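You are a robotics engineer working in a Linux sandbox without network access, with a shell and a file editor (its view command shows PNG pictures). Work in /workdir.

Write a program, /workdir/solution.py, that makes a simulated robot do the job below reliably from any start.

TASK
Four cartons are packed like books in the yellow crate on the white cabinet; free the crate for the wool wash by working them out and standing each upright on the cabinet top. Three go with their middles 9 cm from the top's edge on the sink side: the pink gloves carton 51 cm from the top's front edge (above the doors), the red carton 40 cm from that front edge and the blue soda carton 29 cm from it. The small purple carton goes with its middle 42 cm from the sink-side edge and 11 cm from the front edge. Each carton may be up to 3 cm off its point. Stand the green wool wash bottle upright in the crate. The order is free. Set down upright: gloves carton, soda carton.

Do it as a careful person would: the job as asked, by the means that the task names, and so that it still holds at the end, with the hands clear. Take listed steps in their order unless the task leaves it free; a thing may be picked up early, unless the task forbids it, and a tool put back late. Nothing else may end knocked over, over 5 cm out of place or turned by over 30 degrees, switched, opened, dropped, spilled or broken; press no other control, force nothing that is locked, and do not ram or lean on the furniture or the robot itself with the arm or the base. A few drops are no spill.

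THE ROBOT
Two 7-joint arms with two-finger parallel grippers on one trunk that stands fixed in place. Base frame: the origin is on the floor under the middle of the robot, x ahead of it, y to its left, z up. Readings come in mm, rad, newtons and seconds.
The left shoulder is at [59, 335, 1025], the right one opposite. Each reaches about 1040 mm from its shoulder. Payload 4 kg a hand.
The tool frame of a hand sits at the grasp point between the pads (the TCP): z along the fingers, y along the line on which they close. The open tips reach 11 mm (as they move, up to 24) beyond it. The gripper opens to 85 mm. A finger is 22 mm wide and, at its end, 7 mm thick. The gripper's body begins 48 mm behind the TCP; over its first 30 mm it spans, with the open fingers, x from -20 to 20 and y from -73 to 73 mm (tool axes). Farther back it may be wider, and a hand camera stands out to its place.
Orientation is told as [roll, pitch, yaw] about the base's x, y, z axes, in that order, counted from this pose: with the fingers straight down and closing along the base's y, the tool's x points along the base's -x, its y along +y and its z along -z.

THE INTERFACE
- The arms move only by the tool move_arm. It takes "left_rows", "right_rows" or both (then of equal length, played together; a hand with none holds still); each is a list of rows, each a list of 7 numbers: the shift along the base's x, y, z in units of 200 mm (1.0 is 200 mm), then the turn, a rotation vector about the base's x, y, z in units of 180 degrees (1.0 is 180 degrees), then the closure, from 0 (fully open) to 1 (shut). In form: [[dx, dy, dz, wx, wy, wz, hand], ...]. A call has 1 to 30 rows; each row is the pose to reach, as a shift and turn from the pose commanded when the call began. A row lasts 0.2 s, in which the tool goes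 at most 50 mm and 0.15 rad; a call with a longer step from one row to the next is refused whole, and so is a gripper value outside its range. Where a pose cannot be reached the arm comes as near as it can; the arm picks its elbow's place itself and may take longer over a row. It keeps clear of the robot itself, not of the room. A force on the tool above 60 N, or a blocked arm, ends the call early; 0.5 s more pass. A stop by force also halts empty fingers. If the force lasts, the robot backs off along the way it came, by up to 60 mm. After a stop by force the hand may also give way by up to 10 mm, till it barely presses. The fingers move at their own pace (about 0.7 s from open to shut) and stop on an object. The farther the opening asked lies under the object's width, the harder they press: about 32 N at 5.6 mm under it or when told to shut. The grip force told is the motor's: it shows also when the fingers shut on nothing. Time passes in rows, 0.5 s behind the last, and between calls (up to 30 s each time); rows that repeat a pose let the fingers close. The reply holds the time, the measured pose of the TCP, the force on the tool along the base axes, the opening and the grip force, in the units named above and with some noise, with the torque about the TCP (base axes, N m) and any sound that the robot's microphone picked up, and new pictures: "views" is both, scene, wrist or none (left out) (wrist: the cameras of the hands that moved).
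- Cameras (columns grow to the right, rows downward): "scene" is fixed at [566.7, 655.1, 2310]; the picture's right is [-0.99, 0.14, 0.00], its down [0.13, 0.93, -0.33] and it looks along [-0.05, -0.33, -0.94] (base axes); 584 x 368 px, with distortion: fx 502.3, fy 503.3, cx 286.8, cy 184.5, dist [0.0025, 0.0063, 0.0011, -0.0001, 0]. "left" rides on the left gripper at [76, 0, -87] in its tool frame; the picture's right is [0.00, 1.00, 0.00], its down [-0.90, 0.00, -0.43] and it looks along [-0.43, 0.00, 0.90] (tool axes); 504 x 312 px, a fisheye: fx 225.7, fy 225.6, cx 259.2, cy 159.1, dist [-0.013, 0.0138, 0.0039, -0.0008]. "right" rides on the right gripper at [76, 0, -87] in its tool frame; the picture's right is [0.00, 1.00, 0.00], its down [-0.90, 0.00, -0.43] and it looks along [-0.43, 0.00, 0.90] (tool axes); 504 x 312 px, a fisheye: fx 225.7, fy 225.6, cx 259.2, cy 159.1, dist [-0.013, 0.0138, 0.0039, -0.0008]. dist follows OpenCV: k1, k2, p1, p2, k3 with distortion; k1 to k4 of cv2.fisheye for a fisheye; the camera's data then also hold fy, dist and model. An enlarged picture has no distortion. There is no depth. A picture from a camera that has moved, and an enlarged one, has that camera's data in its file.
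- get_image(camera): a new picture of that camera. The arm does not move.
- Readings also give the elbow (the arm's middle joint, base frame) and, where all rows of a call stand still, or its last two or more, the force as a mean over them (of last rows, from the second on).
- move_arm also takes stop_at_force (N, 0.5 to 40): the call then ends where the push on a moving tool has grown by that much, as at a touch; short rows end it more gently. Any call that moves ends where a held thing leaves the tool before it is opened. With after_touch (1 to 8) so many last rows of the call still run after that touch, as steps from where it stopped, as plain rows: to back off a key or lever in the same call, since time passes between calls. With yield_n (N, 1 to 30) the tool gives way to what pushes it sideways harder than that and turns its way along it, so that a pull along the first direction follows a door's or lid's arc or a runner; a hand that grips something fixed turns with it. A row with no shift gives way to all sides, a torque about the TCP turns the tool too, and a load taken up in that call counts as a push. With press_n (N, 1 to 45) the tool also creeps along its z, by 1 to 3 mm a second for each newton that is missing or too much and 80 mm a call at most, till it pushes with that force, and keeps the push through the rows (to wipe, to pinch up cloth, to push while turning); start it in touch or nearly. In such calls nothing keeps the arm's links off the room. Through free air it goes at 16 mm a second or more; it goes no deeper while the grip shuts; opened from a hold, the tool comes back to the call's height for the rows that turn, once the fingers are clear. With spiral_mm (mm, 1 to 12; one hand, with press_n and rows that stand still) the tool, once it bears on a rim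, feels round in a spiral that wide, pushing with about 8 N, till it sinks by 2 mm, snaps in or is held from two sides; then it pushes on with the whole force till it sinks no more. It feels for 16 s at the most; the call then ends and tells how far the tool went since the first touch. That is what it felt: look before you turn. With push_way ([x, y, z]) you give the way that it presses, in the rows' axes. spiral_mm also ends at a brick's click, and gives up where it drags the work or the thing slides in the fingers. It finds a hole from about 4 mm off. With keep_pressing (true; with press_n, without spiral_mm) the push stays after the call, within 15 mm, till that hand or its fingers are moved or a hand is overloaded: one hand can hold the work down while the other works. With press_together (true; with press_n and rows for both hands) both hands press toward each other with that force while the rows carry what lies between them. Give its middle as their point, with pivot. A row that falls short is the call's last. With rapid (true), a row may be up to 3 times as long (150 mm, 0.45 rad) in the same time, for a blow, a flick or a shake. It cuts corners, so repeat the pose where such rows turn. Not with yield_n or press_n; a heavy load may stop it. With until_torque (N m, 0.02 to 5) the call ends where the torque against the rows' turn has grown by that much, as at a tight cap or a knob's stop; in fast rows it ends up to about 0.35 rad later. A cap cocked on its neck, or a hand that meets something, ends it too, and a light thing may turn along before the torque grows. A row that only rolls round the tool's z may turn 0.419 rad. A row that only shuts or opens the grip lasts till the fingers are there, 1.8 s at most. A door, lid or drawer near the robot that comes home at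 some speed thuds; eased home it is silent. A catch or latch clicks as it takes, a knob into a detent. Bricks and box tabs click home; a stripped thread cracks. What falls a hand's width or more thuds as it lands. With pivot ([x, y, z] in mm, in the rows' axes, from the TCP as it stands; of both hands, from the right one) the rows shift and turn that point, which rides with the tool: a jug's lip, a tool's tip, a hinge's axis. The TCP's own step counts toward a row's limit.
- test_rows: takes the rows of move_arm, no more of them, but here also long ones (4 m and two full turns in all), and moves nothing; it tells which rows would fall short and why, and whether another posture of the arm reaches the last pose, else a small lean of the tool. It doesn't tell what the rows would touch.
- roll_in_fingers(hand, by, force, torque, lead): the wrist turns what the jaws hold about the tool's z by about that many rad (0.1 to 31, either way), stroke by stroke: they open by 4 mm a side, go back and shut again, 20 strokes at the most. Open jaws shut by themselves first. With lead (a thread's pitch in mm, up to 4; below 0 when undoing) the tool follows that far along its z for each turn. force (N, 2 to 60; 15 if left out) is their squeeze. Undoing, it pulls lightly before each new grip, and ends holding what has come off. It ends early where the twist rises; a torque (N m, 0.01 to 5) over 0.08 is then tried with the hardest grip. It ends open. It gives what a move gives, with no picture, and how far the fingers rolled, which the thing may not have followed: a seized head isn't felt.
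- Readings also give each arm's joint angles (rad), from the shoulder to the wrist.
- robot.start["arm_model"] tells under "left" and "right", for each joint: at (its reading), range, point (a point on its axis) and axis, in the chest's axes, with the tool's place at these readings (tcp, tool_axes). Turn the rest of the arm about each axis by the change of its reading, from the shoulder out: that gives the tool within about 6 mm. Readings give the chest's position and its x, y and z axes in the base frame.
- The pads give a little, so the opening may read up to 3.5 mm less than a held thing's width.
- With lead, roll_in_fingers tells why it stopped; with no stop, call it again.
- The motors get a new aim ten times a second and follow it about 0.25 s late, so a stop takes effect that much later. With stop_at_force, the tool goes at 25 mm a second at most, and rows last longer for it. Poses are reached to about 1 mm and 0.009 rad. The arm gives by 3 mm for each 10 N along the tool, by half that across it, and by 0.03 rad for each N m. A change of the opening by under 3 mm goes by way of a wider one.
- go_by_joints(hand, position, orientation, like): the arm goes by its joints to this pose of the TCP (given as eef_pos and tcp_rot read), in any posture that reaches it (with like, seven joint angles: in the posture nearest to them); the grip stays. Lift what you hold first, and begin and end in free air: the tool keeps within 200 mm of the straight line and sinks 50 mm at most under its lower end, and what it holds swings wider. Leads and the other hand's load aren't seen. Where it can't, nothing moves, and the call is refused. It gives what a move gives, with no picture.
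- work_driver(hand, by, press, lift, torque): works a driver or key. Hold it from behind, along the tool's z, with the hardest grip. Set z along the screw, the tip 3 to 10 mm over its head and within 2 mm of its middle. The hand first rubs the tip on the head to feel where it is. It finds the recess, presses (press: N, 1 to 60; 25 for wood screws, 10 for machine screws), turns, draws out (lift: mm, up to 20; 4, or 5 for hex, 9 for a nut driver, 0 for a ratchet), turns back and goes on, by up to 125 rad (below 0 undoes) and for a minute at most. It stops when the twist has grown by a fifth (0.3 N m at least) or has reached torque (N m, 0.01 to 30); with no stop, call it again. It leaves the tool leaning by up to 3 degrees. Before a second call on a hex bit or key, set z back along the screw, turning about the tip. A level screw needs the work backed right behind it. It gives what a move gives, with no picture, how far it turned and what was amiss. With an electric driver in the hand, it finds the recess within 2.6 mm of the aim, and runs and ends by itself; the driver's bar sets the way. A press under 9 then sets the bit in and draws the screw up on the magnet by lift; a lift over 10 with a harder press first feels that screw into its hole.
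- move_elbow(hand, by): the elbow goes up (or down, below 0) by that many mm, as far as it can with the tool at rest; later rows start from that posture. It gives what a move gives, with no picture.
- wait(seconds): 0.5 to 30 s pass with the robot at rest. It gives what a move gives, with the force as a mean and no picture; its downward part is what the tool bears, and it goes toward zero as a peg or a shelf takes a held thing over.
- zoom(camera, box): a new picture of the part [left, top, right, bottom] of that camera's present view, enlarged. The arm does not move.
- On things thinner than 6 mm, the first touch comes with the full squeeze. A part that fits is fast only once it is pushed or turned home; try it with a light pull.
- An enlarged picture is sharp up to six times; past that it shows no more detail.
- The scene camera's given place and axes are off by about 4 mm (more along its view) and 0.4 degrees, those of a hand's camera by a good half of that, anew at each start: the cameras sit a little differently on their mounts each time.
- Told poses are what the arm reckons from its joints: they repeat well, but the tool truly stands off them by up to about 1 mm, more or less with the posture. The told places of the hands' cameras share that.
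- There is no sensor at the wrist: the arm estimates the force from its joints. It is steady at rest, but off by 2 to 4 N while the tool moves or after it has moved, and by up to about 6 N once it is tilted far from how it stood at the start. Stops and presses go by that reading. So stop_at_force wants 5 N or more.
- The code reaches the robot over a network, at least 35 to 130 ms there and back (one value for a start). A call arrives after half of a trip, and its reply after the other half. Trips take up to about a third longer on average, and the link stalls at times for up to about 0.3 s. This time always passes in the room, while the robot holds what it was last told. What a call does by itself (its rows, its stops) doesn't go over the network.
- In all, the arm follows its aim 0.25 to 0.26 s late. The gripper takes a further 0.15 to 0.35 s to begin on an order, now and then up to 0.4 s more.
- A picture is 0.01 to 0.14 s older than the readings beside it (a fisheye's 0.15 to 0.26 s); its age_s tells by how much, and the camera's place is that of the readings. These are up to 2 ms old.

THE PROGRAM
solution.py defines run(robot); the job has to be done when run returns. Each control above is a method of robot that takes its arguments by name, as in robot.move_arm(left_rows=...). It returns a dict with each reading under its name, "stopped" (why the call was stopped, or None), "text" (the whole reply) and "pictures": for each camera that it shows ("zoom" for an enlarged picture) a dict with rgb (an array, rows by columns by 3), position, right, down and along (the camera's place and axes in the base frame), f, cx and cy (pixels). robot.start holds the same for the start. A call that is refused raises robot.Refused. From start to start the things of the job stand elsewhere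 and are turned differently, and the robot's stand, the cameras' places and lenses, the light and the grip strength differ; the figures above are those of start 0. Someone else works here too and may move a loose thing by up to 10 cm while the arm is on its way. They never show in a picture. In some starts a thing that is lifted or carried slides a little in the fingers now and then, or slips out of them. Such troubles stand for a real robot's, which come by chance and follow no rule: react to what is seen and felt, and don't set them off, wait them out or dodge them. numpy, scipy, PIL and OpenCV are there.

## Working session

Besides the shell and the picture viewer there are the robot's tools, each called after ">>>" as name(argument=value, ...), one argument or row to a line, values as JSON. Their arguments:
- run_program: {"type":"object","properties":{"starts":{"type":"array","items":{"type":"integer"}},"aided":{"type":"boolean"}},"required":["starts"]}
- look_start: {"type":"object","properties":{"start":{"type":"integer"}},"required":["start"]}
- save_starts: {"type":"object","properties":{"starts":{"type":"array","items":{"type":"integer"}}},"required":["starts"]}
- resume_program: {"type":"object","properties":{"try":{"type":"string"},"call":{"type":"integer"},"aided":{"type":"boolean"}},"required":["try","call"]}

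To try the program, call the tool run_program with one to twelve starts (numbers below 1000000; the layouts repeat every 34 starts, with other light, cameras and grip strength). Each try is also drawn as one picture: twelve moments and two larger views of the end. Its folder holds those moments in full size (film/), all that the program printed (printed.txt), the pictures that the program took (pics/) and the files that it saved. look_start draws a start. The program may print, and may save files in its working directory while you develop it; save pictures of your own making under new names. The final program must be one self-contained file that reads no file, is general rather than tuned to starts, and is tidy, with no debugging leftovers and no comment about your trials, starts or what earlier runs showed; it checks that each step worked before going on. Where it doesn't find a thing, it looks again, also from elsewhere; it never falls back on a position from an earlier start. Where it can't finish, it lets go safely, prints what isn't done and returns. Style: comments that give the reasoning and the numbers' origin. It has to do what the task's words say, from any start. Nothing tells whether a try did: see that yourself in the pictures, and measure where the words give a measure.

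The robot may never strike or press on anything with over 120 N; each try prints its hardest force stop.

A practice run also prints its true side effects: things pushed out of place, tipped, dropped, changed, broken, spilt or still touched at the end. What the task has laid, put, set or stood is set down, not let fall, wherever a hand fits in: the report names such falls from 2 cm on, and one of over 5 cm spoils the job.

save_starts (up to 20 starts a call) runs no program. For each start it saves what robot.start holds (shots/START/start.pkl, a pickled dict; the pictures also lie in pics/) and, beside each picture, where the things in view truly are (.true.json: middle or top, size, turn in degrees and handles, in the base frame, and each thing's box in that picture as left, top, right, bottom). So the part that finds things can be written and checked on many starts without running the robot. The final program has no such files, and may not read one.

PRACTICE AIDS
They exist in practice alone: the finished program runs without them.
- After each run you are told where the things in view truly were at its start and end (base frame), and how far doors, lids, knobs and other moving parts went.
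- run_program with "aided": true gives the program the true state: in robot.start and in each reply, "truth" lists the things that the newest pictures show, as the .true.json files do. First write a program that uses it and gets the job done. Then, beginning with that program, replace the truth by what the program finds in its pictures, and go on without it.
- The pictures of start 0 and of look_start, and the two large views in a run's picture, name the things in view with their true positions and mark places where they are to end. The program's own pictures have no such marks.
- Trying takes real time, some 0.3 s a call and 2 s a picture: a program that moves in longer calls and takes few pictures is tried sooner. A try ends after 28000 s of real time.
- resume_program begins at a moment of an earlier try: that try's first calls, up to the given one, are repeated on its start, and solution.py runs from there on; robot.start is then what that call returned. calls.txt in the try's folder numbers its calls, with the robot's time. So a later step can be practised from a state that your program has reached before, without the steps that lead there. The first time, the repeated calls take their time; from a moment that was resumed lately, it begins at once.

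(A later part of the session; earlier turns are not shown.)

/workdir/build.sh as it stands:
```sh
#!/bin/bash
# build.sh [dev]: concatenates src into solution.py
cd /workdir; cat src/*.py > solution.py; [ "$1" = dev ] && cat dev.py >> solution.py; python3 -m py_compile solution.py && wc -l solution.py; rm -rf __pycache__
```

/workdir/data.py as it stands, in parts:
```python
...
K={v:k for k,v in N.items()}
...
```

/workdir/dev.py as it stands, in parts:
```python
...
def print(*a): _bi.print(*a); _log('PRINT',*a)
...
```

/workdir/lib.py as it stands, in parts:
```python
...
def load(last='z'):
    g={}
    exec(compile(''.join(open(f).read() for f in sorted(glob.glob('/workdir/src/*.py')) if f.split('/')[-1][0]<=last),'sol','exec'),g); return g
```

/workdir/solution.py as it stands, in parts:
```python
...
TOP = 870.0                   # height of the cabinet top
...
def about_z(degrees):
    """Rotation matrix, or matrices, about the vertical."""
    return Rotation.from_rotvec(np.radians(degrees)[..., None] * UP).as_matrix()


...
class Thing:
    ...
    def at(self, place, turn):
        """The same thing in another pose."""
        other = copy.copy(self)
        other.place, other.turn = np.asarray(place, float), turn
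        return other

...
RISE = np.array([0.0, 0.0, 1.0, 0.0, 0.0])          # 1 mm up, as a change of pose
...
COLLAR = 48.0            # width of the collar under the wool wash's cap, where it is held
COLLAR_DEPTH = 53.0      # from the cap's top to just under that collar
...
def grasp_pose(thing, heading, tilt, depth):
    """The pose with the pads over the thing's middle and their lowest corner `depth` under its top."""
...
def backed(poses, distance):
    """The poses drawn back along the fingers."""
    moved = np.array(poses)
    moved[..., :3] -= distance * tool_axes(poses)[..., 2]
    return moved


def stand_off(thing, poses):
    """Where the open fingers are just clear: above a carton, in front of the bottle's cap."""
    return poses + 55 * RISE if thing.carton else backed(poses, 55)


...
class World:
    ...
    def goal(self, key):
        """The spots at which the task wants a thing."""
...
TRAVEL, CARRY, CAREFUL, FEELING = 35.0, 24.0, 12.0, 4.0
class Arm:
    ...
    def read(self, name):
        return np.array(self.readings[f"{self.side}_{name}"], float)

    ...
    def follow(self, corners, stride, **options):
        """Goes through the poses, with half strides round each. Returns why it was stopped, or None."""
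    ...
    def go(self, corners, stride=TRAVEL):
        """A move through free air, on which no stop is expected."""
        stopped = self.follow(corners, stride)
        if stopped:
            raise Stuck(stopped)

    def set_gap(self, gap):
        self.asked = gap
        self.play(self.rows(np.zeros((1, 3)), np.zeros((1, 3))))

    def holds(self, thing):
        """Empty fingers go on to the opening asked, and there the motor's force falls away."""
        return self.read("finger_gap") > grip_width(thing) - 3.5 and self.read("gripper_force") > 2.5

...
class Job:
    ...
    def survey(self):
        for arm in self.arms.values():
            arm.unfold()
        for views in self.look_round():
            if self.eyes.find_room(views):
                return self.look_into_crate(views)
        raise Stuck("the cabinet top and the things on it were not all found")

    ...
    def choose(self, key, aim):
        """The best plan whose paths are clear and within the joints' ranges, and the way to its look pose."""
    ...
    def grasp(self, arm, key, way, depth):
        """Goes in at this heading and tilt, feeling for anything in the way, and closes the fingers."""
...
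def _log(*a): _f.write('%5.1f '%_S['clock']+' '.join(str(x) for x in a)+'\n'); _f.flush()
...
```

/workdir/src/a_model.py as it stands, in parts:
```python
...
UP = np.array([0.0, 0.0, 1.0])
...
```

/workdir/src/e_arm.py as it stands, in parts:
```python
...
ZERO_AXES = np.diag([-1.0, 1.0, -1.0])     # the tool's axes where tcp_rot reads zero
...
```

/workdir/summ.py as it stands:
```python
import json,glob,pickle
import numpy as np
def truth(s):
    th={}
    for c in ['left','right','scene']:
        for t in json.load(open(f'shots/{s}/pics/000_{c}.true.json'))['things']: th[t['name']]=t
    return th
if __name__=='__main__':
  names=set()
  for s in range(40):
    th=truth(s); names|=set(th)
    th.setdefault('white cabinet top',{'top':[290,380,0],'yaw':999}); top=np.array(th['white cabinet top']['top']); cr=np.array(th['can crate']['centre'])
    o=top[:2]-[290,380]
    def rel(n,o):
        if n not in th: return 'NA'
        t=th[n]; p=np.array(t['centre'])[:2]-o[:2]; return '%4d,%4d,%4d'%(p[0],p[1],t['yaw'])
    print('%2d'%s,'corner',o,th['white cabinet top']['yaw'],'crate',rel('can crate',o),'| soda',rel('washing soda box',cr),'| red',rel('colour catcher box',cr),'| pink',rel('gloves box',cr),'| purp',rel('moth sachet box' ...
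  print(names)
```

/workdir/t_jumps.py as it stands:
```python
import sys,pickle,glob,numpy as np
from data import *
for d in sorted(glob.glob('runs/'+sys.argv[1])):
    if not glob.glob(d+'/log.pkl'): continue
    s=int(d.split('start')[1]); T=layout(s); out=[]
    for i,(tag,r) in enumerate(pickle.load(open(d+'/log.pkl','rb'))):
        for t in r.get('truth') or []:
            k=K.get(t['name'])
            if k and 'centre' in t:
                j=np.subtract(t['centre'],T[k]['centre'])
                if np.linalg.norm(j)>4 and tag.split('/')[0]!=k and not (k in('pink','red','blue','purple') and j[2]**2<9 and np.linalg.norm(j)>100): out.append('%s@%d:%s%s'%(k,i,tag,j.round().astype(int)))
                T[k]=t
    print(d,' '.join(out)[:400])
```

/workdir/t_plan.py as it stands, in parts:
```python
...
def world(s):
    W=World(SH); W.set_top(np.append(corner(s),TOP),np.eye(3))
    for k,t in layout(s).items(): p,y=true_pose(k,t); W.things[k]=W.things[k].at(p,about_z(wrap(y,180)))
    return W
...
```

>>> run_program(
  starts=[43,47,63,70,93,96],
  aided=true,
)

```text
start 43: the program ran to its end; ended at 292 s after 176 calls; force stops 0; side effects: none; picture: runs/012_start43/film.png
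truly, at the start (base frame, mm): gloves box middle [440.0, -36.0, 964.0], turned 0.0 degrees; white cabinet top top [620.0, 150.0, 870.0], turned -90.0 degrees; colour catcher box middle [440.0, 8.0, 949.0], turned 0.0 degrees; washing soda box middle [440.0, 60.0, 959.0], turned 0.0 degrees; moth sachet box middle [440.0, -80.0, 944.0], turned 0.0 degrees; wool wash bottle middle [754.0, -38.0, 993.0], turned 5.0 degrees; ammonia bottle cap middle [632.0, 110.0, 1179.0], turned -49.0 degrees; ammonia bottle middle [632.0, 110.0, 1028.0], turned -49.0 degrees; can crate middle [440.0, -25.0, 915.0], turned -90.0 degrees; bleach jug cap middle [707.0, 209.0, 1227.0], turned -35.0 degrees; bleach jug middle [708.0, 208.0, 1053.0], turned -35.0 degrees; wool wash bottle cap middle [759.0, -38.0, 1128.0], turned 5.0 degrees
truly, at the end (base frame, mm): gloves box middle [826.0, -158.0, 960.0], turned 13.0 degrees; white cabinet top top [620.0, 150.0, 870.0], turned -90.0 degrees; colour catcher box middle [727.0, -168.0, 945.0], turned 65.0 degrees; washing soda box middle [607.0, -158.0, 955.0], turned 68.0 degrees; moth sachet box middle [427.0, 172.0, 940.0], turned -24.0 degrees; wool wash bottle middle [436.0, -24.0, 997.0], turned 18.0 degrees; bleach jug cap middle [707.0, 209.0, 1227.0], turned -35.0 degrees; ammonia bottle cap middle [632.0, 110.0, 1179.0], turned -49.0 degrees; wool wash bottle cap middle [440.0, -22.0, 1132.0], turned 18.0 degrees
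truly, parts that move: hot tap turns from 0 (shut) to 120 (open) degrees: 0 at the start, 0 to 0 on the way, 0 at the end; gas cock turns from 90 (shut) to 0 (open) degrees: -0 at the start, -0 to -0 on the way, -0 at the end; washer wall switch turns from -7 (shut) to 7 (open) degrees: 7 at the start, 7 to 7 on the way, 7 at the end; cold tap turns from 0 (shut) to 120 (open) degrees: 0 at the start, 0 to 0 on the way, 0 at the end
Trouble: the right arm did not get to where it was sent.
Trouble: the purple carton has slid in the fingers.
Done: the cartons stand at their points and the wool wash in the crate.

start 47: the program ran to its end; ended at 264 s after 172 calls; force stops 0; side effects: none; picture: runs/012_start47/film.png
truly, at the start (base frame, mm): gloves box middle [440.0, -33.0, 964.0], turned 0.0 degrees; white cabinet top top [620.0, 150.0, 870.0], turned -90.0 degrees; colour catcher box middle [440.0, 11.0, 949.0], turned 0.0 degrees; washing soda box middle [445.0, 71.0, 959.0], turned 0.0 degrees; moth sachet box middle [440.0, -77.0, 944.0], turned 0.0 degrees; wool wash bottle middle [681.0, -19.0, 993.0], turned -175.0 degrees; ammonia bottle cap middle [632.0, 113.0, 1179.0], turned -49.0 degrees; can crate middle [440.0, -22.0, 915.0], turned -90.0 degrees; wool wash bottle cap middle [676.0, -20.0, 1128.0], turned -175.0 degrees; ammonia bottle middle [632.0, 113.0, 1028.0], turned -49.0 degrees; bleach jug cap middle [707.0, 212.0, 1227.0], turned -35.0 degrees; bleach jug middle [708.0, 211.0, 1053.0], turned -35.0 degrees
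truly, at the end (base frame, mm): gloves box middle [829.0, -161.0, 960.0], turned 13.0 degrees; white cabinet top top [620.0, 150.0, 870.0], turned -90.0 degrees; colour catcher box middle [724.0, -160.0, 945.0], turned 65.0 degrees; washing soda box middle [607.0, -159.0, 955.0], turned 67.0 degrees; moth sachet box middle [427.0, 169.0, 940.0], turned 14.0 degrees; wool wash bottle middle [444.0, -23.0, 997.0], turned -164.0 degrees; can crate top [440.0, -22.0, 874.0], turned -90.0 degrees; ammonia bottle cap middle [632.0, 113.0, 1179.0], turned -49.0 degrees; bleach jug cap middle [707.0, 212.0, 1227.0], turned -35.0 degrees; wool wash bottle cap middle [440.0, -25.0, 1132.0], turned -164.0 degrees
truly, parts that move: hot tap turns from 0 (shut) to 120 (open) degrees: 0 at the start, 0 to 0 on the way, 0 at the end; gas cock turns from 90 (shut) to 0 (open) degrees: -0 at the start, -0 to -0 on the way, -0 at the end; washer wall switch turns from -7 (shut) to 7 (open) degrees: 7 at the start, 7 to 7 on the way, 7 at the end; cold tap turns from 0 (shut) to 120 (open) degrees: 0 at the start, 0 to 0 on the way, 0 at the end
Trouble: the pink gloves carton has slid in the fingers.
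Done: the cartons stand at their points and the wool wash in the crate.

start 63: the program ran to its end; ended at 230 s after 152 calls; force stops 0; side effects: none; picture: runs/012_start63/film.png
truly, at the start (base frame, mm): gloves box middle [440.0, -54.0, 964.0], turned 0.0 degrees; white cabinet top top [620.0, 150.0, 870.0], turned -90.0 degrees; colour catcher box middle [440.0, -10.0, 949.0], turned 0.0 degrees; washing soda box middle [440.0, 42.0, 959.0], turned 0.0 degrees; moth sachet box middle [440.0, -98.0, 944.0], turned 0.0 degrees; wool wash bottle middle [847.0, 2.0, 993.0], turned 74.0 degrees; ammonia bottle cap middle [632.0, 92.0, 1179.0], turned -49.0 degrees; ammonia bottle middle [632.0, 92.0, 1028.0], turned -49.0 degrees; can crate middle [440.0, -43.0, 915.0], turned -90.0 degrees; bleach jug middle [708.0, 190.0, 1053.0], turned -35.0 degrees; wool wash bottle cap middle [848.0, 7.0, 1128.0], turned 74.0 degrees
truly, at the end (base frame, mm): gloves box middle [822.0, -151.0, 960.0], turned 13.0 degrees; white cabinet top top [620.0, 150.0, 870.0], turned -90.0 degrees; colour catcher box middle [720.0, -151.0, 945.0], turned 66.0 degrees; washing soda box middle [609.0, -153.0, 955.0], turned 68.0 degrees; moth sachet box middle [420.0, 178.0, 940.0], turned 55.0 degrees; wool wash bottle middle [440.0, -41.0, 997.0], turned 88.0 degrees; bleach jug cap middle [707.0, 191.0, 1227.0], turned -35.0 degrees; ammonia bottle cap middle [632.0, 92.0, 1179.0], turned -49.0 degrees
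truly, parts that move: hot tap turns from 0 (shut) to 120 (open) degrees: 0 at the start, 0 to 0 on the way, 0 at the end; gas cock turns from 90 (shut) to 0 (open) degrees: -0 at the start, -0 to -0 on the way, -0 at the end; washer wall switch turns from -7 (shut) to 7 (open) degrees: 7 at the start, 7 to 7 on the way, 7 at the end
Done: the cartons stand at their points and the wool wash in the crate.

start 70: the program ran to its end; ended at 288 s after 185 calls; force stops 0; side effects: none; picture: runs/012_start70/film.png
truly, at the start (base frame, mm): gloves box middle [440.0, -12.0, 964.0], turned 0.0 degrees; white cabinet top top [620.0, 150.0, 870.0], turned -90.0 degrees; colour catcher box middle [440.0, 32.0, 949.0], turned 0.0 degrees; washing soda box middle [440.0, 84.0, 959.0], turned 0.0 degrees; moth sachet box middle [440.0, -56.0, 944.0], turned 0.0 degrees; wool wash bottle middle [797.0, 51.0, 993.0], turned 75.0 degrees; ammonia bottle cap middle [632.0, 134.0, 1179.0], turned -49.0 degrees; ammonia bottle middle [632.0, 134.0, 1028.0], turned -49.0 degrees; can crate middle [440.0, -1.0, 915.0], turned -90.0 degrees; bleach jug middle [708.0, 232.0, 1053.0], turned -35.0 degrees; bleach jug cap middle [707.0, 233.0, 1227.0], turned -35.0 degrees; wool wash bottle cap middle [798.0, 56.0, 1128.0], turned 75.0 degrees
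truly, at the end (base frame, mm): gloves box middle [825.0, -158.0, 960.0], turned 13.0 degrees; white cabinet top top [620.0, 150.0, 870.0], turned -90.0 degrees; colour catcher box middle [722.0, -159.0, 945.0], turned 65.0 degrees; washing soda box middle [609.0, -156.0, 955.0], turned 68.0 degrees; moth sachet box middle [427.0, 179.0, 940.0], turned -4.0 degrees; wool wash bottle middle [433.0, 1.0, 997.0], turned -34.0 degrees; ammonia bottle cap middle [632.0, 134.0, 1179.0], turned -49.0 degrees; bleach jug cap middle [707.0, 234.0, 1227.0], turned -34.0 degrees; wool wash bottle cap middle [437.0, -1.0, 1132.0], turned -34.0 degrees
truly, parts that move: hot tap turns from 0 (shut) to 120 (open) degrees: 0 at the start, 0 to 0 on the way, 0 at the end; gas cock turns from 90 (shut) to 0 (open) degrees: -0 at the start, -0 to -0 on the way, -0 at the end; washer wall switch turns from -7 (shut) to 7 (open) degrees: 7 at the start, 7 to 7 on the way, 7 at the end; cold tap turns from 0 (shut) to 120 (open) degrees: 0 at the start, 0 to 0 on the way, 0 at the end
Trouble: the wool wash bottle slipped out of the fingers.
Done: the cartons stand at their points and the wool wash in the crate.

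start 93: the program ran to its end; ended at 268 s after 171 calls; force stops 0; side effects: none; picture: runs/012_start93/film.png
truly, at the start (base frame, mm): gloves box middle [440.0, -32.0, 964.0], turned 0.0 degrees; white cabinet top top [620.0, 150.0, 870.0], turned -90.0 degrees; colour catcher box middle [440.0, 12.0, 949.0], turned 0.0 degrees; washing soda box middle [440.0, 64.0, 959.0], turned 0.0 degrees; moth sachet box middle [440.0, -76.0, 944.0], turned 0.0 degrees; wool wash bottle middle [771.0, -33.0, 993.0], turned 145.0 degrees; ammonia bottle cap middle [632.0, 114.0, 1179.0], turned -49.0 degrees; ammonia bottle middle [632.0, 114.0, 1028.0], turned -49.0 degrees; can crate middle [440.0, -21.0, 915.0], turned -90.0 degrees; bleach jug middle [708.0, 212.0, 1053.0], turned -35.0 degrees; bleach jug cap middle [707.0, 213.0, 1227.0], turned -35.0 degrees; wool wash bottle cap middle [768.0, -30.0, 1128.0], turned 145.0 degrees
truly, at the end (base frame, mm): gloves box middle [825.0, -156.0, 960.0], turned 13.0 degrees; white cabinet top top [620.0, 150.0, 870.0], turned -90.0 degrees; colour catcher box middle [722.0, -156.0, 945.0], turned 65.0 degrees; washing soda box middle [606.0, -158.0, 955.0], turned 67.0 degrees; moth sachet box middle [424.0, 172.0, 940.0], turned 14.0 degrees; wool wash bottle middle [439.0, -24.0, 997.0], turned 121.0 degrees; ammonia bottle cap middle [632.0, 114.0, 1179.0], turned -49.0 degrees; bleach jug cap middle [707.0, 213.0, 1227.0], turned -35.0 degrees; wool wash bottle cap middle [437.0, -20.0, 1132.0], turned 121.0 degrees
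truly, parts that move: hot tap turns from 0 (shut) to 120 (open) degrees: 0 at the start, 0 to 0 on the way, 0 at the end; gas cock turns from 90 (shut) to 0 (open) degrees: -0 at the start, -0 to -0 on the way, -0 at the end; washer wall switch turns from -7 (shut) to 7 (open) degrees: 7 at the start, 7 to 7 on the way, 7 at the end; cold tap turns from 0 (shut) to 120 (open) degrees: 0 at the start, 0 to 0 on the way, 0 at the end
Trouble: the wool wash bottle slipped out of the fingers.
Done: the cartons stand at their points and the wool wash in the crate.

start 96: the program ran to its end; ended at 279 s after 171 calls; force stops 0; side effects: wool wash tipped; picture: runs/012_start96/film.png
truly, at the start (base frame, mm): gloves box middle [440.0, -5.0, 964.0], turned 0.0 degrees; white cabinet top top [620.0, 150.0, 870.0], turned -90.0 degrees; colour catcher box middle [440.0, 39.0, 949.0], turned 0.0 degrees; washing soda box middle [440.0, 91.0, 959.0], turned 0.0 degrees; moth sachet box middle [440.0, -49.0, 944.0], turned 0.0 degrees; wool wash bottle middle [696.0, -33.0, 993.0], turned -6.0 degrees; ammonia bottle cap middle [632.0, 141.0, 1179.0], turned -49.0 degrees; can crate middle [440.0, 6.0, 915.0], turned -90.0 degrees; ammonia bottle middle [632.0, 141.0, 1028.0], turned -49.0 degrees; bleach jug cap middle [707.0, 240.0, 1227.0], turned -35.0 degrees; wool wash bottle cap middle [701.0, -34.0, 1128.0], turned -6.0 degrees; bleach jug middle [708.0, 239.0, 1053.0], turned -35.0 degrees
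truly, at the end (base frame, mm): gloves box middle [827.0, -158.0, 960.0], turned 14.0 degrees; colour catcher box middle [731.0, -176.0, 945.0], turned 55.0 degrees; washing soda box middle [606.0, -160.0, 955.0], turned 68.0 degrees; moth sachet box middle [428.0, 180.0, 940.0], turned -4.0 degrees; wool wash bottle middle [698.0, 8.0, 904.0], turned 0.0 degrees; can crate top [440.0, 7.0, 874.0], turned -90.0 degrees; ammonia bottle cap middle [632.0, 141.0, 1179.0], turned -49.0 degrees; bleach jug cap middle [707.0, 240.0, 1227.0], turned -35.0 degrees; ammonia bottle middle [632.0, 141.0, 1028.0], turned -49.0 degrees; bleach jug middle [708.0, 239.0, 1053.0], turned -35.0 degrees; can crate middle [440.0, 7.0, 915.0], turned -90.0 degrees
truly, parts that move: hot tap turns from 0 (shut) to 120 (open) degrees: 0 at the start, 0 to 0 on the way, 0 at the end; gas cock turns from 90 (shut) to 0 (open) degrees: -0 at the start, -0 to -0 on the way, -0 at the end; washer wall switch turns from -7 (shut) to 7 (open) degrees: 7 at the start, 7 to 7 on the way, 7 at the end; cold tap turns from 0 (shut) to 120 (open) degrees: 0 at the start, 0 to 0 on the way, 0 at the end
Trouble: the wool wash bottle slipped out of the fingers.
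Trouble: the wool wash bottle is not seen standing near its last place.
Stopped: the wool wash bottle is not seen standing anywhere.
Not done: red carton, wool wash bottle.
```

```bash
cd /workdir && cat > trouble.sh <<'E'
#!/bin/bash
# trouble.sh run before: log lines leading up to each first STUCK
f=runs/$1/log.txt; for n in $(grep -n "PRINT Trouble" $f | cut -d: -f1); do m=$(head -$n $f | awk '/PRINT/{s=0} /STUCK/{if(!s){s=1;l=NR}} END{print l}'); m=$(head -$((n-1)) $f | awk '/PRINT/{s=0} /STUCK/{if(!s){s=1;l=NR}} END{print l}'); sed -n "$((m-${2:-5})),$((m+${3:-0}))p" $f | sed 's/ q \[[^]]*\]//; s/  */ /g' | cut -c1-150; echo --; done
E
chmod +x trouble.sh; for s in 96 43 47 70 93; do echo == $s; ./trouble.sh 012_start$s 4; done; grep -h NOTICED runs/012*/log.txt; python3 t_jumps.py '012*'
```

```text
== 96
229.4 #140 bottle/let_go r 1 [ 612 -18 1250] 30/60 F [-1 1 1] g 71.6 0.1 
231.2 #141 bottle/let_go r 6 [ 569 -40 1279] 30/61 F [0 2 0] g 71.6 0.1 
232.9 #143 bottle/let_go r 5 [ 510 -77 1339] 30/61 F [-1 2 1] g 71.6 0.1 
232.9 locate bottle err [-72.7 5.7 106.5] y65 lean 0/91 sup 0.61 den 0.34 
232.9 STUCK in move the wool wash bottle slipped out of the fingers
--
235.8 plan right 8 [ 620.5 9.5 1118.2 41.8 60. ] d53 [ 435.5 5.7 1122.2 42.4 60. ]
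239.8 #147 bottle/approach r 5 [ 533 -68 1205] 41/60 F [-1 2 1] g 78.7 0.1 
239.8 NOTICED red err [ 3.1 -0.5 0. ] y-5 lean 0/0 shift [ 10. -18. 0.]
239.8 search approach/locate False bottle err [-72.7 5.7 106.5] y65 lean 0/91 sup 0.48 den 0.42
239.8 STUCK in locate the wool wash bottle is not seen standing near its last place
--
== 43
 72.3 #37 pink/set_down r 11 [ 821 -157 1046] 13/40 F [-2 -2 3] g 39.2 14.4 
 73.8 #38 pink/set_down r 4 [ 822 -158 1046] 13/41 F [-3 -2 10] g 39.2 14.3 
 75.5 #39 pink/let_go r 1 [ 822 -158 1046] 13/41 F [ 0 -1 -3] g 53.6 0.0 
 77.4 #40 pink/let_go r 6 [ 822 -156 1085] 13/39 F [-2 0 -3] g 53.6 0.0 
 77.4 STUCK in let_go the right arm did not get to where it was sent
--
184.3 #106 purple/grasp r 13 [439 -77 997] 0/10 F [ 0 -2 0] g 59.5 0.1 
185.8 #107 purple/grasp r 1 [439 -77 997] 0/10 F [ 0 -1 0] g 39.2 15.4 
189.4 #109 purple/lift r 5 [ 439 -77 1038] 0/10 F [ 1 0 -2] g 39.2 15.4 
189.4 slide 10.6 purple err [-2. 0.8 0.9] y0 lean 2/1
189.4 STUCK in lift the purple carton has slid in the fingers
--
== 47
 51.2 #27 pink/grasp r 12 [ 433 -32 1051] 0/40 F [1 4 2] g 59.8 0.2 
 53.2 #28 pink/grasp r 1 [ 433 -32 1051] 0/40 F [1 4 2] g 39.1 13.3 
 57.3 #30 pink/lift r 5 [ 433 -31 1091] 0/40 F [1 5 1] g 39.1 14.7 
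 57.3 slide 9.1 pink err [-6.8 0.7 20.8] y0 lean 1/1
 57.3 STUCK in lift the pink gloves carton has slid in the fingers
--
== 70
241.3 #151 bottle/let_go r 1 [ 672 9 1201] 15/61 F [-1 0 2] g 72.3 0.0 
243.1 #152 bottle/let_go r 6 [ 626 -3 1234] 15/61 F [ 0 1 -1] g 72.3 0.0 
244.7 #154 bottle/let_go r 5 [ 558 -22 1292] 16/62 F [-3 0 1] g 72.3 0.1 
244.7 locate bottle err [-0.7 4.4 0. ] y13 lean 0/0 sup 0.94 den 0.03 
244.7 STUCK in move the wool wash bottle slipped out of the fingers
--
== 93
204.0 locate bottle err [-1.2 2.5 0. ] y19 lean 0/0 sup 0.89 den 0.05 
207.5 #132 bottle/grasp r 12 [ 760 -30 1118] 24/60 F [-3 3 2] g 78.9 0.0 
209.3 #133 bottle/grasp r 1 [ 760 -30 1119] 24/60 F [-2 1 2] g 48.8 29.7 
214.1 #135 bottle/lift r 4 [ 760 -30 1148] 24/60 F [-3 3 1] g 39.6 0.0 (right hand): the held thing left the tool; the comma 
214.1 STUCK in lift the wool wash bottle slipped out of the fingers
--
132.7    NOTICED pink err [ 11.9 -13.7   0. ] y-11 lean 0/0 shift [ 12. -16.   0.]
239.8    NOTICED red err [ 3.1 -0.5  0. ] y-5 lean 0/0 shift [ 10. -18.   0.]
runs/012_start43 
runs/012_start47 
runs/012_start63 
runs/012_start70 
runs/012_start93 
runs/012_start96 red@138:bottle[  7 -18   0]
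```

View /workdir/runs/012_start96/film.png

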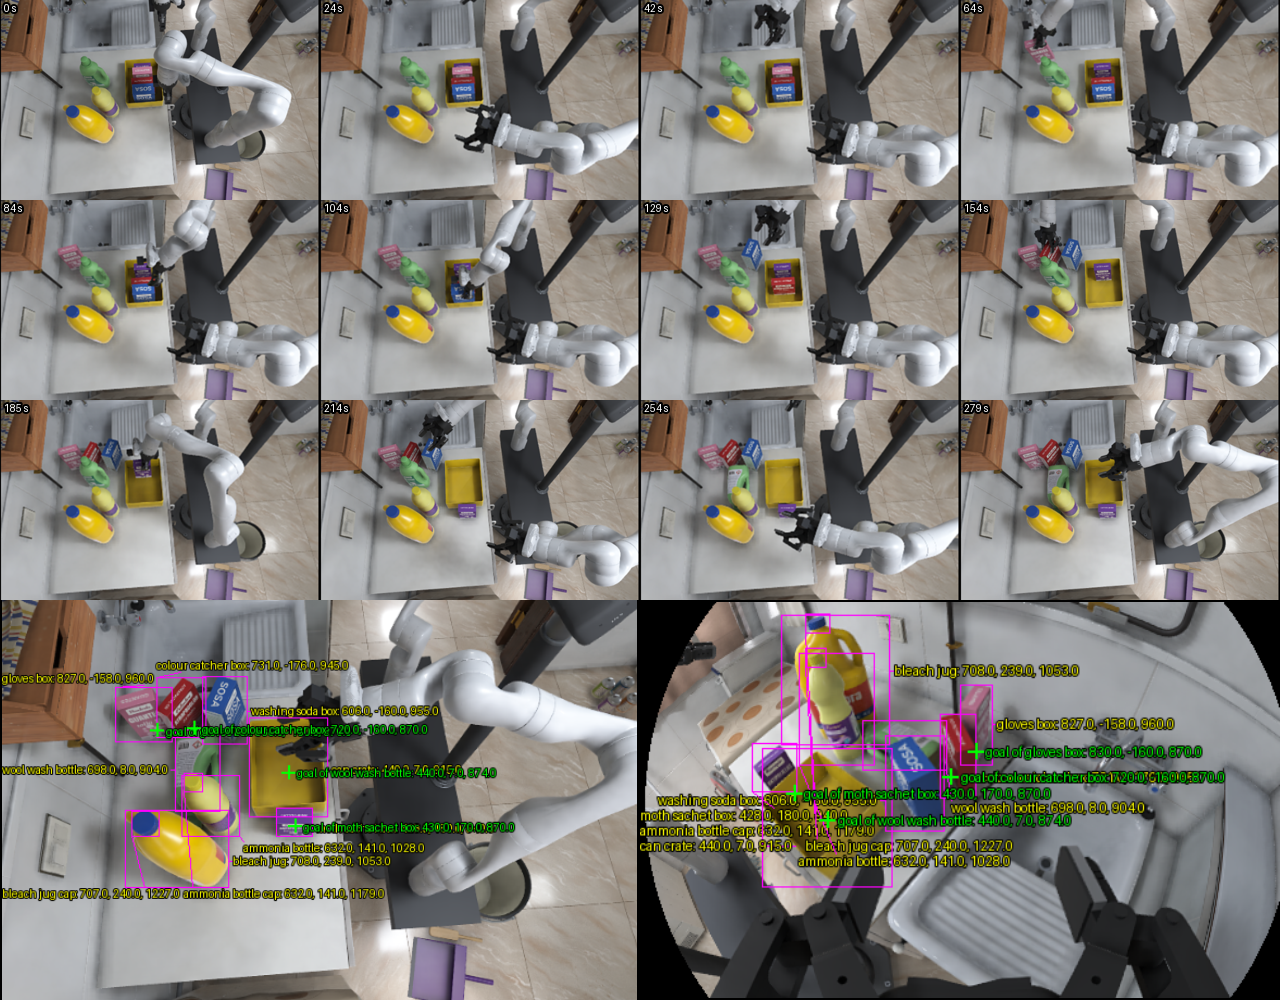

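```bash
cd /workdir && c(){ sed 's/ q \[[^]]*\]//; s/  */ /g' | cut -c1-170; }; for s in 96 70; do echo == $s; grep -A9 -m1 "bottle/grasp" runs/012_start$s/log.txt | c; done; echo; grep -B3 -A8 -m1 "pink/set_down" runs/012_start43/log.txt | cut -c1-170; python3 - <<'E'
import pickle
for s in (96,70,93):
    L=pickle.load(open(f'runs/012_start{s}/log.pkl','rb'))
    for i,(tag,r) in enumerate(L):
        if r.get('stopped') and 'left the tool' in r['stopped']:
            print(s,i,r['stopped']); print([l for l in r['text'].split('\n') if 'heard' in l or 'row' in l][:3])
            for j in range(i-2,i+2): print('  ',j,L[j][0],[(t['centre'],t['tilt'],t['yaw']) for t in L[j][1].get('truth') or [] if t['name']=='wool wash bottle'])
E
```

```text
== 96
218.8 #134 bottle/grasp r 12 [ 693 -35 1119] 26/60 F [-2 2 3] g 78.7 0.0 
220.7 #135 bottle/grasp r 1 [ 692 -35 1119] 26/60 F [0 0 3] g 48.4 32.9 
224.7 #137 bottle/lift r 4 [ 692 -35 1149] 26/60 F [ 0 2 -10] g 48.4 33.4 
224.7 slide 0.4 bottle err [-3.8 -0.2 0.2] y16 lean 0/1
227.0 #139 bottle r 17 [ 611 -17 1252] 30/61 F [-2 1 2] g 39.7 0.0 (right hand): the held thing left the tool; the comma thud
229.4 #140 bottle/let_go r 1 [ 612 -18 1250] 30/60 F [-1 1 1] g 71.6 0.1 
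231.2 #141 bottle/let_go r 6 [ 569 -40 1279] 30/61 F [0 2 0] g 71.6 0.1 
232.9 #143 bottle/let_go r 5 [ 510 -77 1339] 30/61 F [-1 2 1] g 71.6 0.1 
232.9 locate bottle err [-72.7 5.7 106.5] y65 lean 0/91 sup 0.61 den 0.34 
232.9 STUCK in move the wool wash bottle slipped out of the fingers
== 70
229.7 #145 bottle/grasp r 12 [ 791 55 1118] 28/60 F [-3 0 0] g 78.3 0.0 
231.7 #146 bottle/grasp r 1 [ 791 54 1119] 28/60 F [-2 -2 2] g 48.3 35.8 
236.2 #148 bottle/lift r 4 [ 790 54 1149] 28/60 F [-1 2 -9] g 48.3 36.0 
236.2 slide 0.3 bottle err [-2.1 0.3 -0.5] y-11 lean 0/1
239.2 #150 bottle r 25 [ 672 10 1207] 15/61 F [-2 2 2] g 40.5 0.1 2 (right hand): the held thing left the tool; the comm 
241.3 #151 bottle/let_go r 1 [ 672 9 1201] 15/61 F [-1 0 2] g 72.3 0.0 
243.1 #152 bottle/let_go r 6 [ 626 -3 1234] 15/61 F [ 0 1 -1] g 72.3 0.0 
244.7 #154 bottle/let_go r 5 [ 558 -22 1292] 16/62 F [-3 0 1] g 72.3 0.1 
244.7 locate bottle err [-0.7 4.4 0. ] y13 lean 0/0 sup 0.94 den 0.03 
244.7 STUCK in move the wool wash bottle slipped out of the fingers

 67.2 #32 pink r 30 [ 791 -157 1097] 12/40 F [ 0  0 -4] g 39.2 15.0 q [ 0.2  0.6 -0.1  1.1  0.1  0.7 -0.1]  
 68.7 #33 pink r 4 [ 822 -157 1076] 13/39 F [ 0  0 -3] g 39.2 14.6 q [ 0.2  0.7 -0.1  1.   0.1  0.8 -0. ]  
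 68.7    slide 0.7 pink err [ 5.2  3.1 -0.7] y0 lean 2/1
 72.3 #37 pink/set_down r 11 [ 821 -157 1046] 13/40 F [-2 -2  3] g 39.2 14.4 q [ 0.2  0.7 -0.1  1.1  0.1  0.7 -0. ]  
 73.8 #38 pink/set_down r 4 [ 822 -158 1046] 13/41 F [-3 -2 10] g 39.2 14.3 q [ 0.2  0.7 -0.1  1.1  0.1  0.6 -0. ]  
 75.5 #39 pink/let_go r 1 [ 822 -158 1046] 13/41 F [ 0 -1 -3] g 53.6 0.0 q [ 0.2  0.7 -0.1  1.1  0.1  0.6 -0. ]  
 77.4 #40 pink/let_go r 6 [ 822 -156 1085] 13/39 F [-2  0 -3] g 53.6 0.0 q [ 0.2  0.7 -0.1  0.9  0.1  0.8 -0. ]  
 77.4    STUCK in let_go the right arm did not get to where it was sent
 77.4    STUCK in move the right arm did not get to where it was sent
 77.4 PRINT Trouble: the right arm did not get to where it was sent.
 82.5 #41 blue/approach/choose/make_ready r 13 [ 500  -40 1300] 25/45 F [ 1  0 -2] g 53.6 0.1 q [ 0.5  0.  -0.2  1.3  0.2  1.  -0.3]  
 84.0 #42 blue/approach/choose/make_ready r 0 [ 500  -40 1300] 25/45 F [ 1  0 -2] g 53.6 0.1 q [ 0.5  0.  -0.2  1.3  0.2  1.  -0.3]  
96 138 stopped in row 8 (right hand): the held thing left the tool; the commanded pose is now the measured one
['heard: thud', 'stopped in row 8 (right hand): the held thing left the tool; the commanded pose is now the measured one']
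   136 bottle/lift [([696.0, -32.0, 1023.0], 0, -5.0)]
   137 bottle/lift/slide [([696.0, -32.0, 1023.0], 1, -5.0)]
   138 bottle [([698.0, 8.0, 905.0], 91, 0.0)]
   139 bottle/let_go [([698.0, 8.0, 904.0], 91, 0.0)]
70 149 stopped in row 12 (right hand): the held thing left the tool; the commanded pose is now the measured one
['stopped in row 12 (right hand): the held thing left the tool; the commanded pose is now the measured one']
   147 bottle/lift [([796.0, 52.0, 1023.0], 1, 75.0)]
   148 bottle/lift/slide [([796.0, 52.0, 1023.0], 1, 75.0)]
   149 bottle [([676.0, 36.0, 993.0], 0, -9.0)]
   150 bottle/let_go [([676.0, 36.0, 993.0], 0, -9.0)]
93 134 stopped in row 4 (right hand): the held thing left the tool; the commanded pose is now the measured one
['stopped in row 4 (right hand): the held thing left the tool; the commanded pose is now the measured one']
   132 bottle/grasp [([772.0, -31.0, 993.0], 0, 146.0)]
   133 bottle/grasp [([772.0, -31.0, 993.0], 0, 146.0)]
   134 bottle/lift [([774.0, -28.0, 993.0], 0, 148.0)]
   135 bottle/let_go [([774.0, -28.0, 993.0], 0, 148.0)]
```

```bash
cd /workdir && ls runs/012_start96 runs/012_start96/film | tr '\n' ' '; sed -n '137,141p' runs/012_start96/calls.txt | cut -c1-1500
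```

```text
runs/012_start96: calls.txt film film.png log.pkl log.txt pics printed.txt solution.py  runs/012_start96/film: 00_0s.png 01_24s.png 02_42s.png 03_64s.png 04_84s.png 05_104s.png 06_129s.png 07_154s.png 08_185s.png 09_214s.png 10_254s.png 11_279s.png 137 224.7 s move_arm
138 224.8 s get_image
139 227.0 s move_arm
140 229.4 s move_arm
141 231.2 s move_arm
```

```bash
cd /workdir && python3 - <<'E'
import pickle,glob,numpy as np
from data import *
for d in sorted(glob.glob('runs/006*'))+sorted(glob.glob('runs/009*'))+sorted(glob.glob('runs/01[12]*')):
    L=pickle.load(open(d+'/log.pkl','rb')); out=[]; ref={}; last={}
    for i,(tag,r) in enumerate(L):
        last.update(r)
        if 'left_finger_gap' not in last: continue
        T={K[t['name']]:t for t in r.get('truth') or [] if t['name'] in K and 'centre' in t}
        for h in('left','right'):
            held=last[h+'_gripper_force']>3; p=np.array(last[h+'_eef_pos'])
            if not held:
                if h in ref and r.get('stopped') and 'left the tool' in r['stopped']: out.append('%s LOST(z+%d)'%(ref[h][0],p[2]-ref[h][2]))
                ref.pop(h,None); continue
            if h not in ref:
                c=[(np.linalg.norm(np.array(t['centre'])[:2]-p[:2]),k) for k,t in T.items() if k in('pink','red','blue','purple','bottle')]
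                if c and min(c)[0]<30: k=min(c)[1]; ref[h]=[k,p[2]-T[k]['centre'][2],p[2],0]
            elif ref[h][0] in T:
                k,dz,z0,s=ref[h]; now=p[2]-T[k]['centre'][2]-dz
                if abs(now-s)>3: out.append('%s %+d(z+%d g%d)'%(k,now-s,p[2]-z0,last[h+'_finger_gap'])); ref[h][3]=now
    print(d[5:],' | '.join(out))
E
```

```text
006_start35 
006_start36 
006_start43 blue +4(z+160 g54) | red +7(z+177 g39)
006_start47 red +15(z+15 g39) | red -19(z+46 g40)
006_start58 
006_start59 blue +3(z+161 g54) | bottle +138(z+49 g0)
006_start62 pink -3(z+105 g39)
006_start63 pink +3(z+105 g39) | blue +4(z+80 g54) | red +3(z+177 g39) | red LOST(z+34) | red +5(z+26 g39)
006_start69 
006_start70 blue +5(z+159 g54) | blue +6(z+160 g54) | red +4(z+79 g39) | red +5(z+176 g39)
006_start93 pink +19(z+15 g39) | blue +6(z+161 g54) | red +5(z+176 g39)
006_start96 pink -4(z+102 g39) | blue LOST(z+125)
009_start0 blue +6(z+60 g54) | purple +8(z+24 g39)
009_start32 
009_start59 pink +7(z+48 g39) | blue LOST(z+40)
009_start7 
011_start10 
011_start11 blue +5(z+78 g54)
011_start16 red +4(z+40 g39) | red +6(z+75 g39)
011_start21 
011_start32 blue +8(z+8 g54) | red +29(z+40 g39)
011_start7 
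012_start43 purple +11(z+40 g39)
012_start47 pink +25(z+39 g39) | red +5(z+138 g39)
012_start63 blue +6(z+118 g54)
012_start70 pink +6(z+53 g38) | pink +5(z+26 g38) | blue +6(z+7 g55) | purple +5(z+25 g39) | bottle LOST(z+87)
012_start93 pink +3(z+49 g39) | red +3(z+25 g39) | purple +3(z+26 g39) | bottle LOST(z+29)
012_start96 bottle LOST(z+133)
```

```bash
cd /workdir && cat > t_slides.py <<'E'
import pickle,glob,sys,lib,numpy as np; globals().update(lib.load('e'))
from data import *
for d in sorted(sum((glob.glob('runs/'+p) for p in sys.argv[1:]),[])):
    L=pickle.load(open(d+'/log.pkl','rb')); out=[]; ref={}; last={}
    for i,(tag,r) in enumerate(L):
        last.update(r)
        if 'left_finger_gap' not in last: continue
        T={K[t['name']]:t for t in r.get('truth') or [] if t['name'] in K and 'centre' in t}
        cap=[t['centre'] for t in r.get('truth') or [] if t['name']=='wool wash bottle cap']
        for h in('left','right'):
            held=last[h+'_gripper_force']>3; p=np.array(last[h+'_eef_pos']); A=Rotation.from_euler('xyz',last[h+'_tcp_rot']).as_matrix()@ZERO_AXES; y=A[:,1]; F=np.array([np.cross(UP,y),y,UP])
            if not held:
                if h in ref and r.get('stopped') and 'left the tool' in r['stopped']: out.append('%s LOST(z+%d)'%(ref[h][0],p[2]-ref[h][2]))
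                ref.pop(h,None); continue
            if h not in ref:
                c=[(np.linalg.norm(np.array(t['centre'])[:2]-p[:2]),k) for k,t in T.items() if k in('pink','red','blue','purple','bottle')]
                if c and min(c)[0]<30: k=min(c)[1]; ref[h]=[k,F@(T[k]['centre']-p),p[2],0]
            elif ref[h][0] in T:
                k,d0,z0,s=ref[h]; now=F@(T[k]['centre']-p)-d0
                if abs((now-s)[2])>3: out.append('%s %s(z+%d t%d)'%(k,(now-s).round().astype(int)[[0,2]],p[2]-z0,T[k]['tilt'])); ref[h][3]=now
            if h in ref and ref[h][0]=='bottle' and cap and len(ref[h])==4: ref[h].append(1); out.append('cap%s g%.1f f%d'%((F@(cap[0]-p)).round().astype(int),last[h+'_finger_gap'],last[h+'_gripper_force']))
    print(d[5:],' | '.join(out))
E
python3 t_slides.py '006*' '009*' '01[12]*'
```

```text
Traceback (most recent call last):
  File "/workdir/t_slides.py", line 19, in <module>
    k,d0,z0,s=ref[h]; now=F@(T[k]['centre']-p)-d0
    ^^^^^^^^^
ValueError: too many values to unpack (expected 4)
```

```bash
cd /workdir && sed -i 's/k,d0,z0,s=ref\[h\];/k,d0,z0,s=ref[h][:4];/' t_slides.py && python3 t_slides.py '006*' '009*' '01[12]*'
```

```text
006_start35 cap[ 7 -2 10] g48.9 f38
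006_start36 cap[ 4 -1 10] g48.3 f28
006_start43 blue [-1 -4](z+160 t0) | red [ 0 -7](z+177 t1) | cap[4 1 9] g48.8 f30
006_start47 red [ -1 -15](z+15 t0) | red [ 0 20](z+46 t1)
006_start58 cap[ 4  0 10] g47.7 f29
006_start59 blue [ 0 -3](z+161 t0) | cap[5 0 9] g48.9 f43 | bottle [ 123 -139](z+49 t91)
006_start62 pink [-17   4](z+105 t13)
006_start63 pink [ 1 -3](z+105 t1) | blue [ 0 -4](z+80 t0) | red [ 0 -4](z+177 t1) | red LOST(z+34) | red [ 1 -6](z+26 t2) | cap[ 4  0 10] g48.0 f27
006_start69 cap[ 5  2 10] g48.4 f35
006_start70 blue [-1 -5](z+159 t0) | blue [ 0 -6](z+160 t0) | red [ 0 -4](z+79 t1) | red [ 1 -5](z+176 t2) | cap[ 4  0 10] g48.3 f36
006_start93 pink [  1 -20](z+15 t0) | blue [ 0 -6](z+161 t0) | red [ 0 -5](z+176 t1) | cap[6 1 9] g48.8 f38
006_start96 pink [-21   4](z+102 t16) | blue LOST(z+125)
009_start0 blue [ 0 -6](z+60 t0) | purple [ 1 -9](z+24 t0) | cap[ 7  0 10] g48.4 f31
009_start32 
009_start59 pink [ 2 -8](z+48 t2) | blue LOST(z+40) | cap[ 4  1 10] g48.3 f34
009_start7 cap[8 0 9] g48.8 f38 | cap[8 0 9] g49.2 f31 | cap[7 0 8] g49.2 f38 | cap[8 0 8] g48.8 f31 | cap[7 0 8] g48.8 f31 | cap[8 0 8] g49.2 f30
011_start10 cap[17  1 12] g48.7 f29 | cap[ 8  1 12] g48.5 f36 | cap[8 1 9] g48.0 f28
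011_start11 blue [ 0 -5](z+78 t0) | cap[ 3 -1 14] g48.6 f28
011_start16 red [ 0 -5](z+40 t1) | red [ 1 -6](z+75 t2) | cap[15  1 16] g48.0 f32
011_start21 cap[ 7  0 10] g48.8 f24
011_start32 blue [ 0 -9](z+8 t0) | red [  3 -29](z+40 t0) | cap[2 1 7] g48.0 f25
011_start7 
012_start43 purple [  0 -12](z+40 t1) | cap[7 1 9] g48.8 f30
012_start47 pink [  0 -26](z+39 t1) | red [ 1 -6](z+138 t0) | cap[9 0 8] g48.3 f27
012_start63 blue [ 0 -6](z+118 t0) | cap[10  0  9] g48.0 f27
012_start70 pink [ 2 -6](z+53 t1) | pink [ 0 -5](z+26 t2) | blue [ 0 -6](z+7 t2) | purple [ 0 -5](z+25 t1) | cap[7 0 9] g48.3 f35 | bottle LOST(z+87) | cap[3 0 8] g48.0 f36
012_start93 pink [ 1 -4](z+49 t0) | red [ 1 -4](z+25 t0) | purple [ 0 -4](z+26 t0) | cap[8 1 9] g48.8 f29 | bottle LOST(z+29) | cap[8 0 9] g48.8 f30
012_start96 cap[10  0  9] g48.4 f32 | bottle LOST(z+133)
```

```bash
cd /workdir
cat > exp/e_bottle.py <<'E'

def _work(self):
    global COLLAR, COLLAR_DEPTH
    self.survey(); key='bottle'; robot=self.eyes.robot
    plan,way=self.choose(key,self.world.goal(key)); arm=self.arms[plan.side]; arm.asked=78; arm.go(way)
    def truth():
        robot.get_image(camera=arm.side); return _T['bottle']
    for n in range(10):
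        cap=n%2==0; COLLAR,COLLAR_DEPTH=(34.,30.) if cap else (48.,53.)
        t=truth()
        if t['tilt']>10: _log('TOPPLED'); return
        self.things[key]=th=self.things[key].at(np.append(np.array(t['centre'][:2])+5*about_z(t['yaw'])[:2,0],TOP),about_z(t['yaw']))
        pose=grasp_pose(th,plan.grasp[3],70. if cap else 60.,COLLAR_DEPTH); arm.set_gap(75); arm.go([stand_off(th,pose)],CARRY); arm.go([pose],CAREFUL); arm.set_gap(COLLAR-8)
        z0=arm.pose[2]-truth()['centre'][2]; out=[]
        for h in (30,80,130,80,130,80,30):
            st=arm.follow([pose+h*RISE],CARRY); t=truth(); out.append('%d:%d'%(h,arm.pose[2]-t['centre'][2]-z0))
            if st or not arm.holds(th): out.append('LOST tilt %d move %s yaw %d'%(t['tilt'],(np.array(t['centre'][:2])-th.place[:2]).round(),t['yaw']-th.yaw)); break
        else: arm.follow([pose-5*RISE],FEELING,stop_at_force=7)
        _log('CYCLE','cap' if cap else 'collar','g%.1f'%arm.read('finger_gap'),' '.join(out))
        arm.set_gap(75); arm.go([backed(arm.pose,70)],CARRY)
Job.work=_work
E
./build.sh dev; cat exp/e_bottle.py >> solution.py
```

```text
1572 solution.py
```

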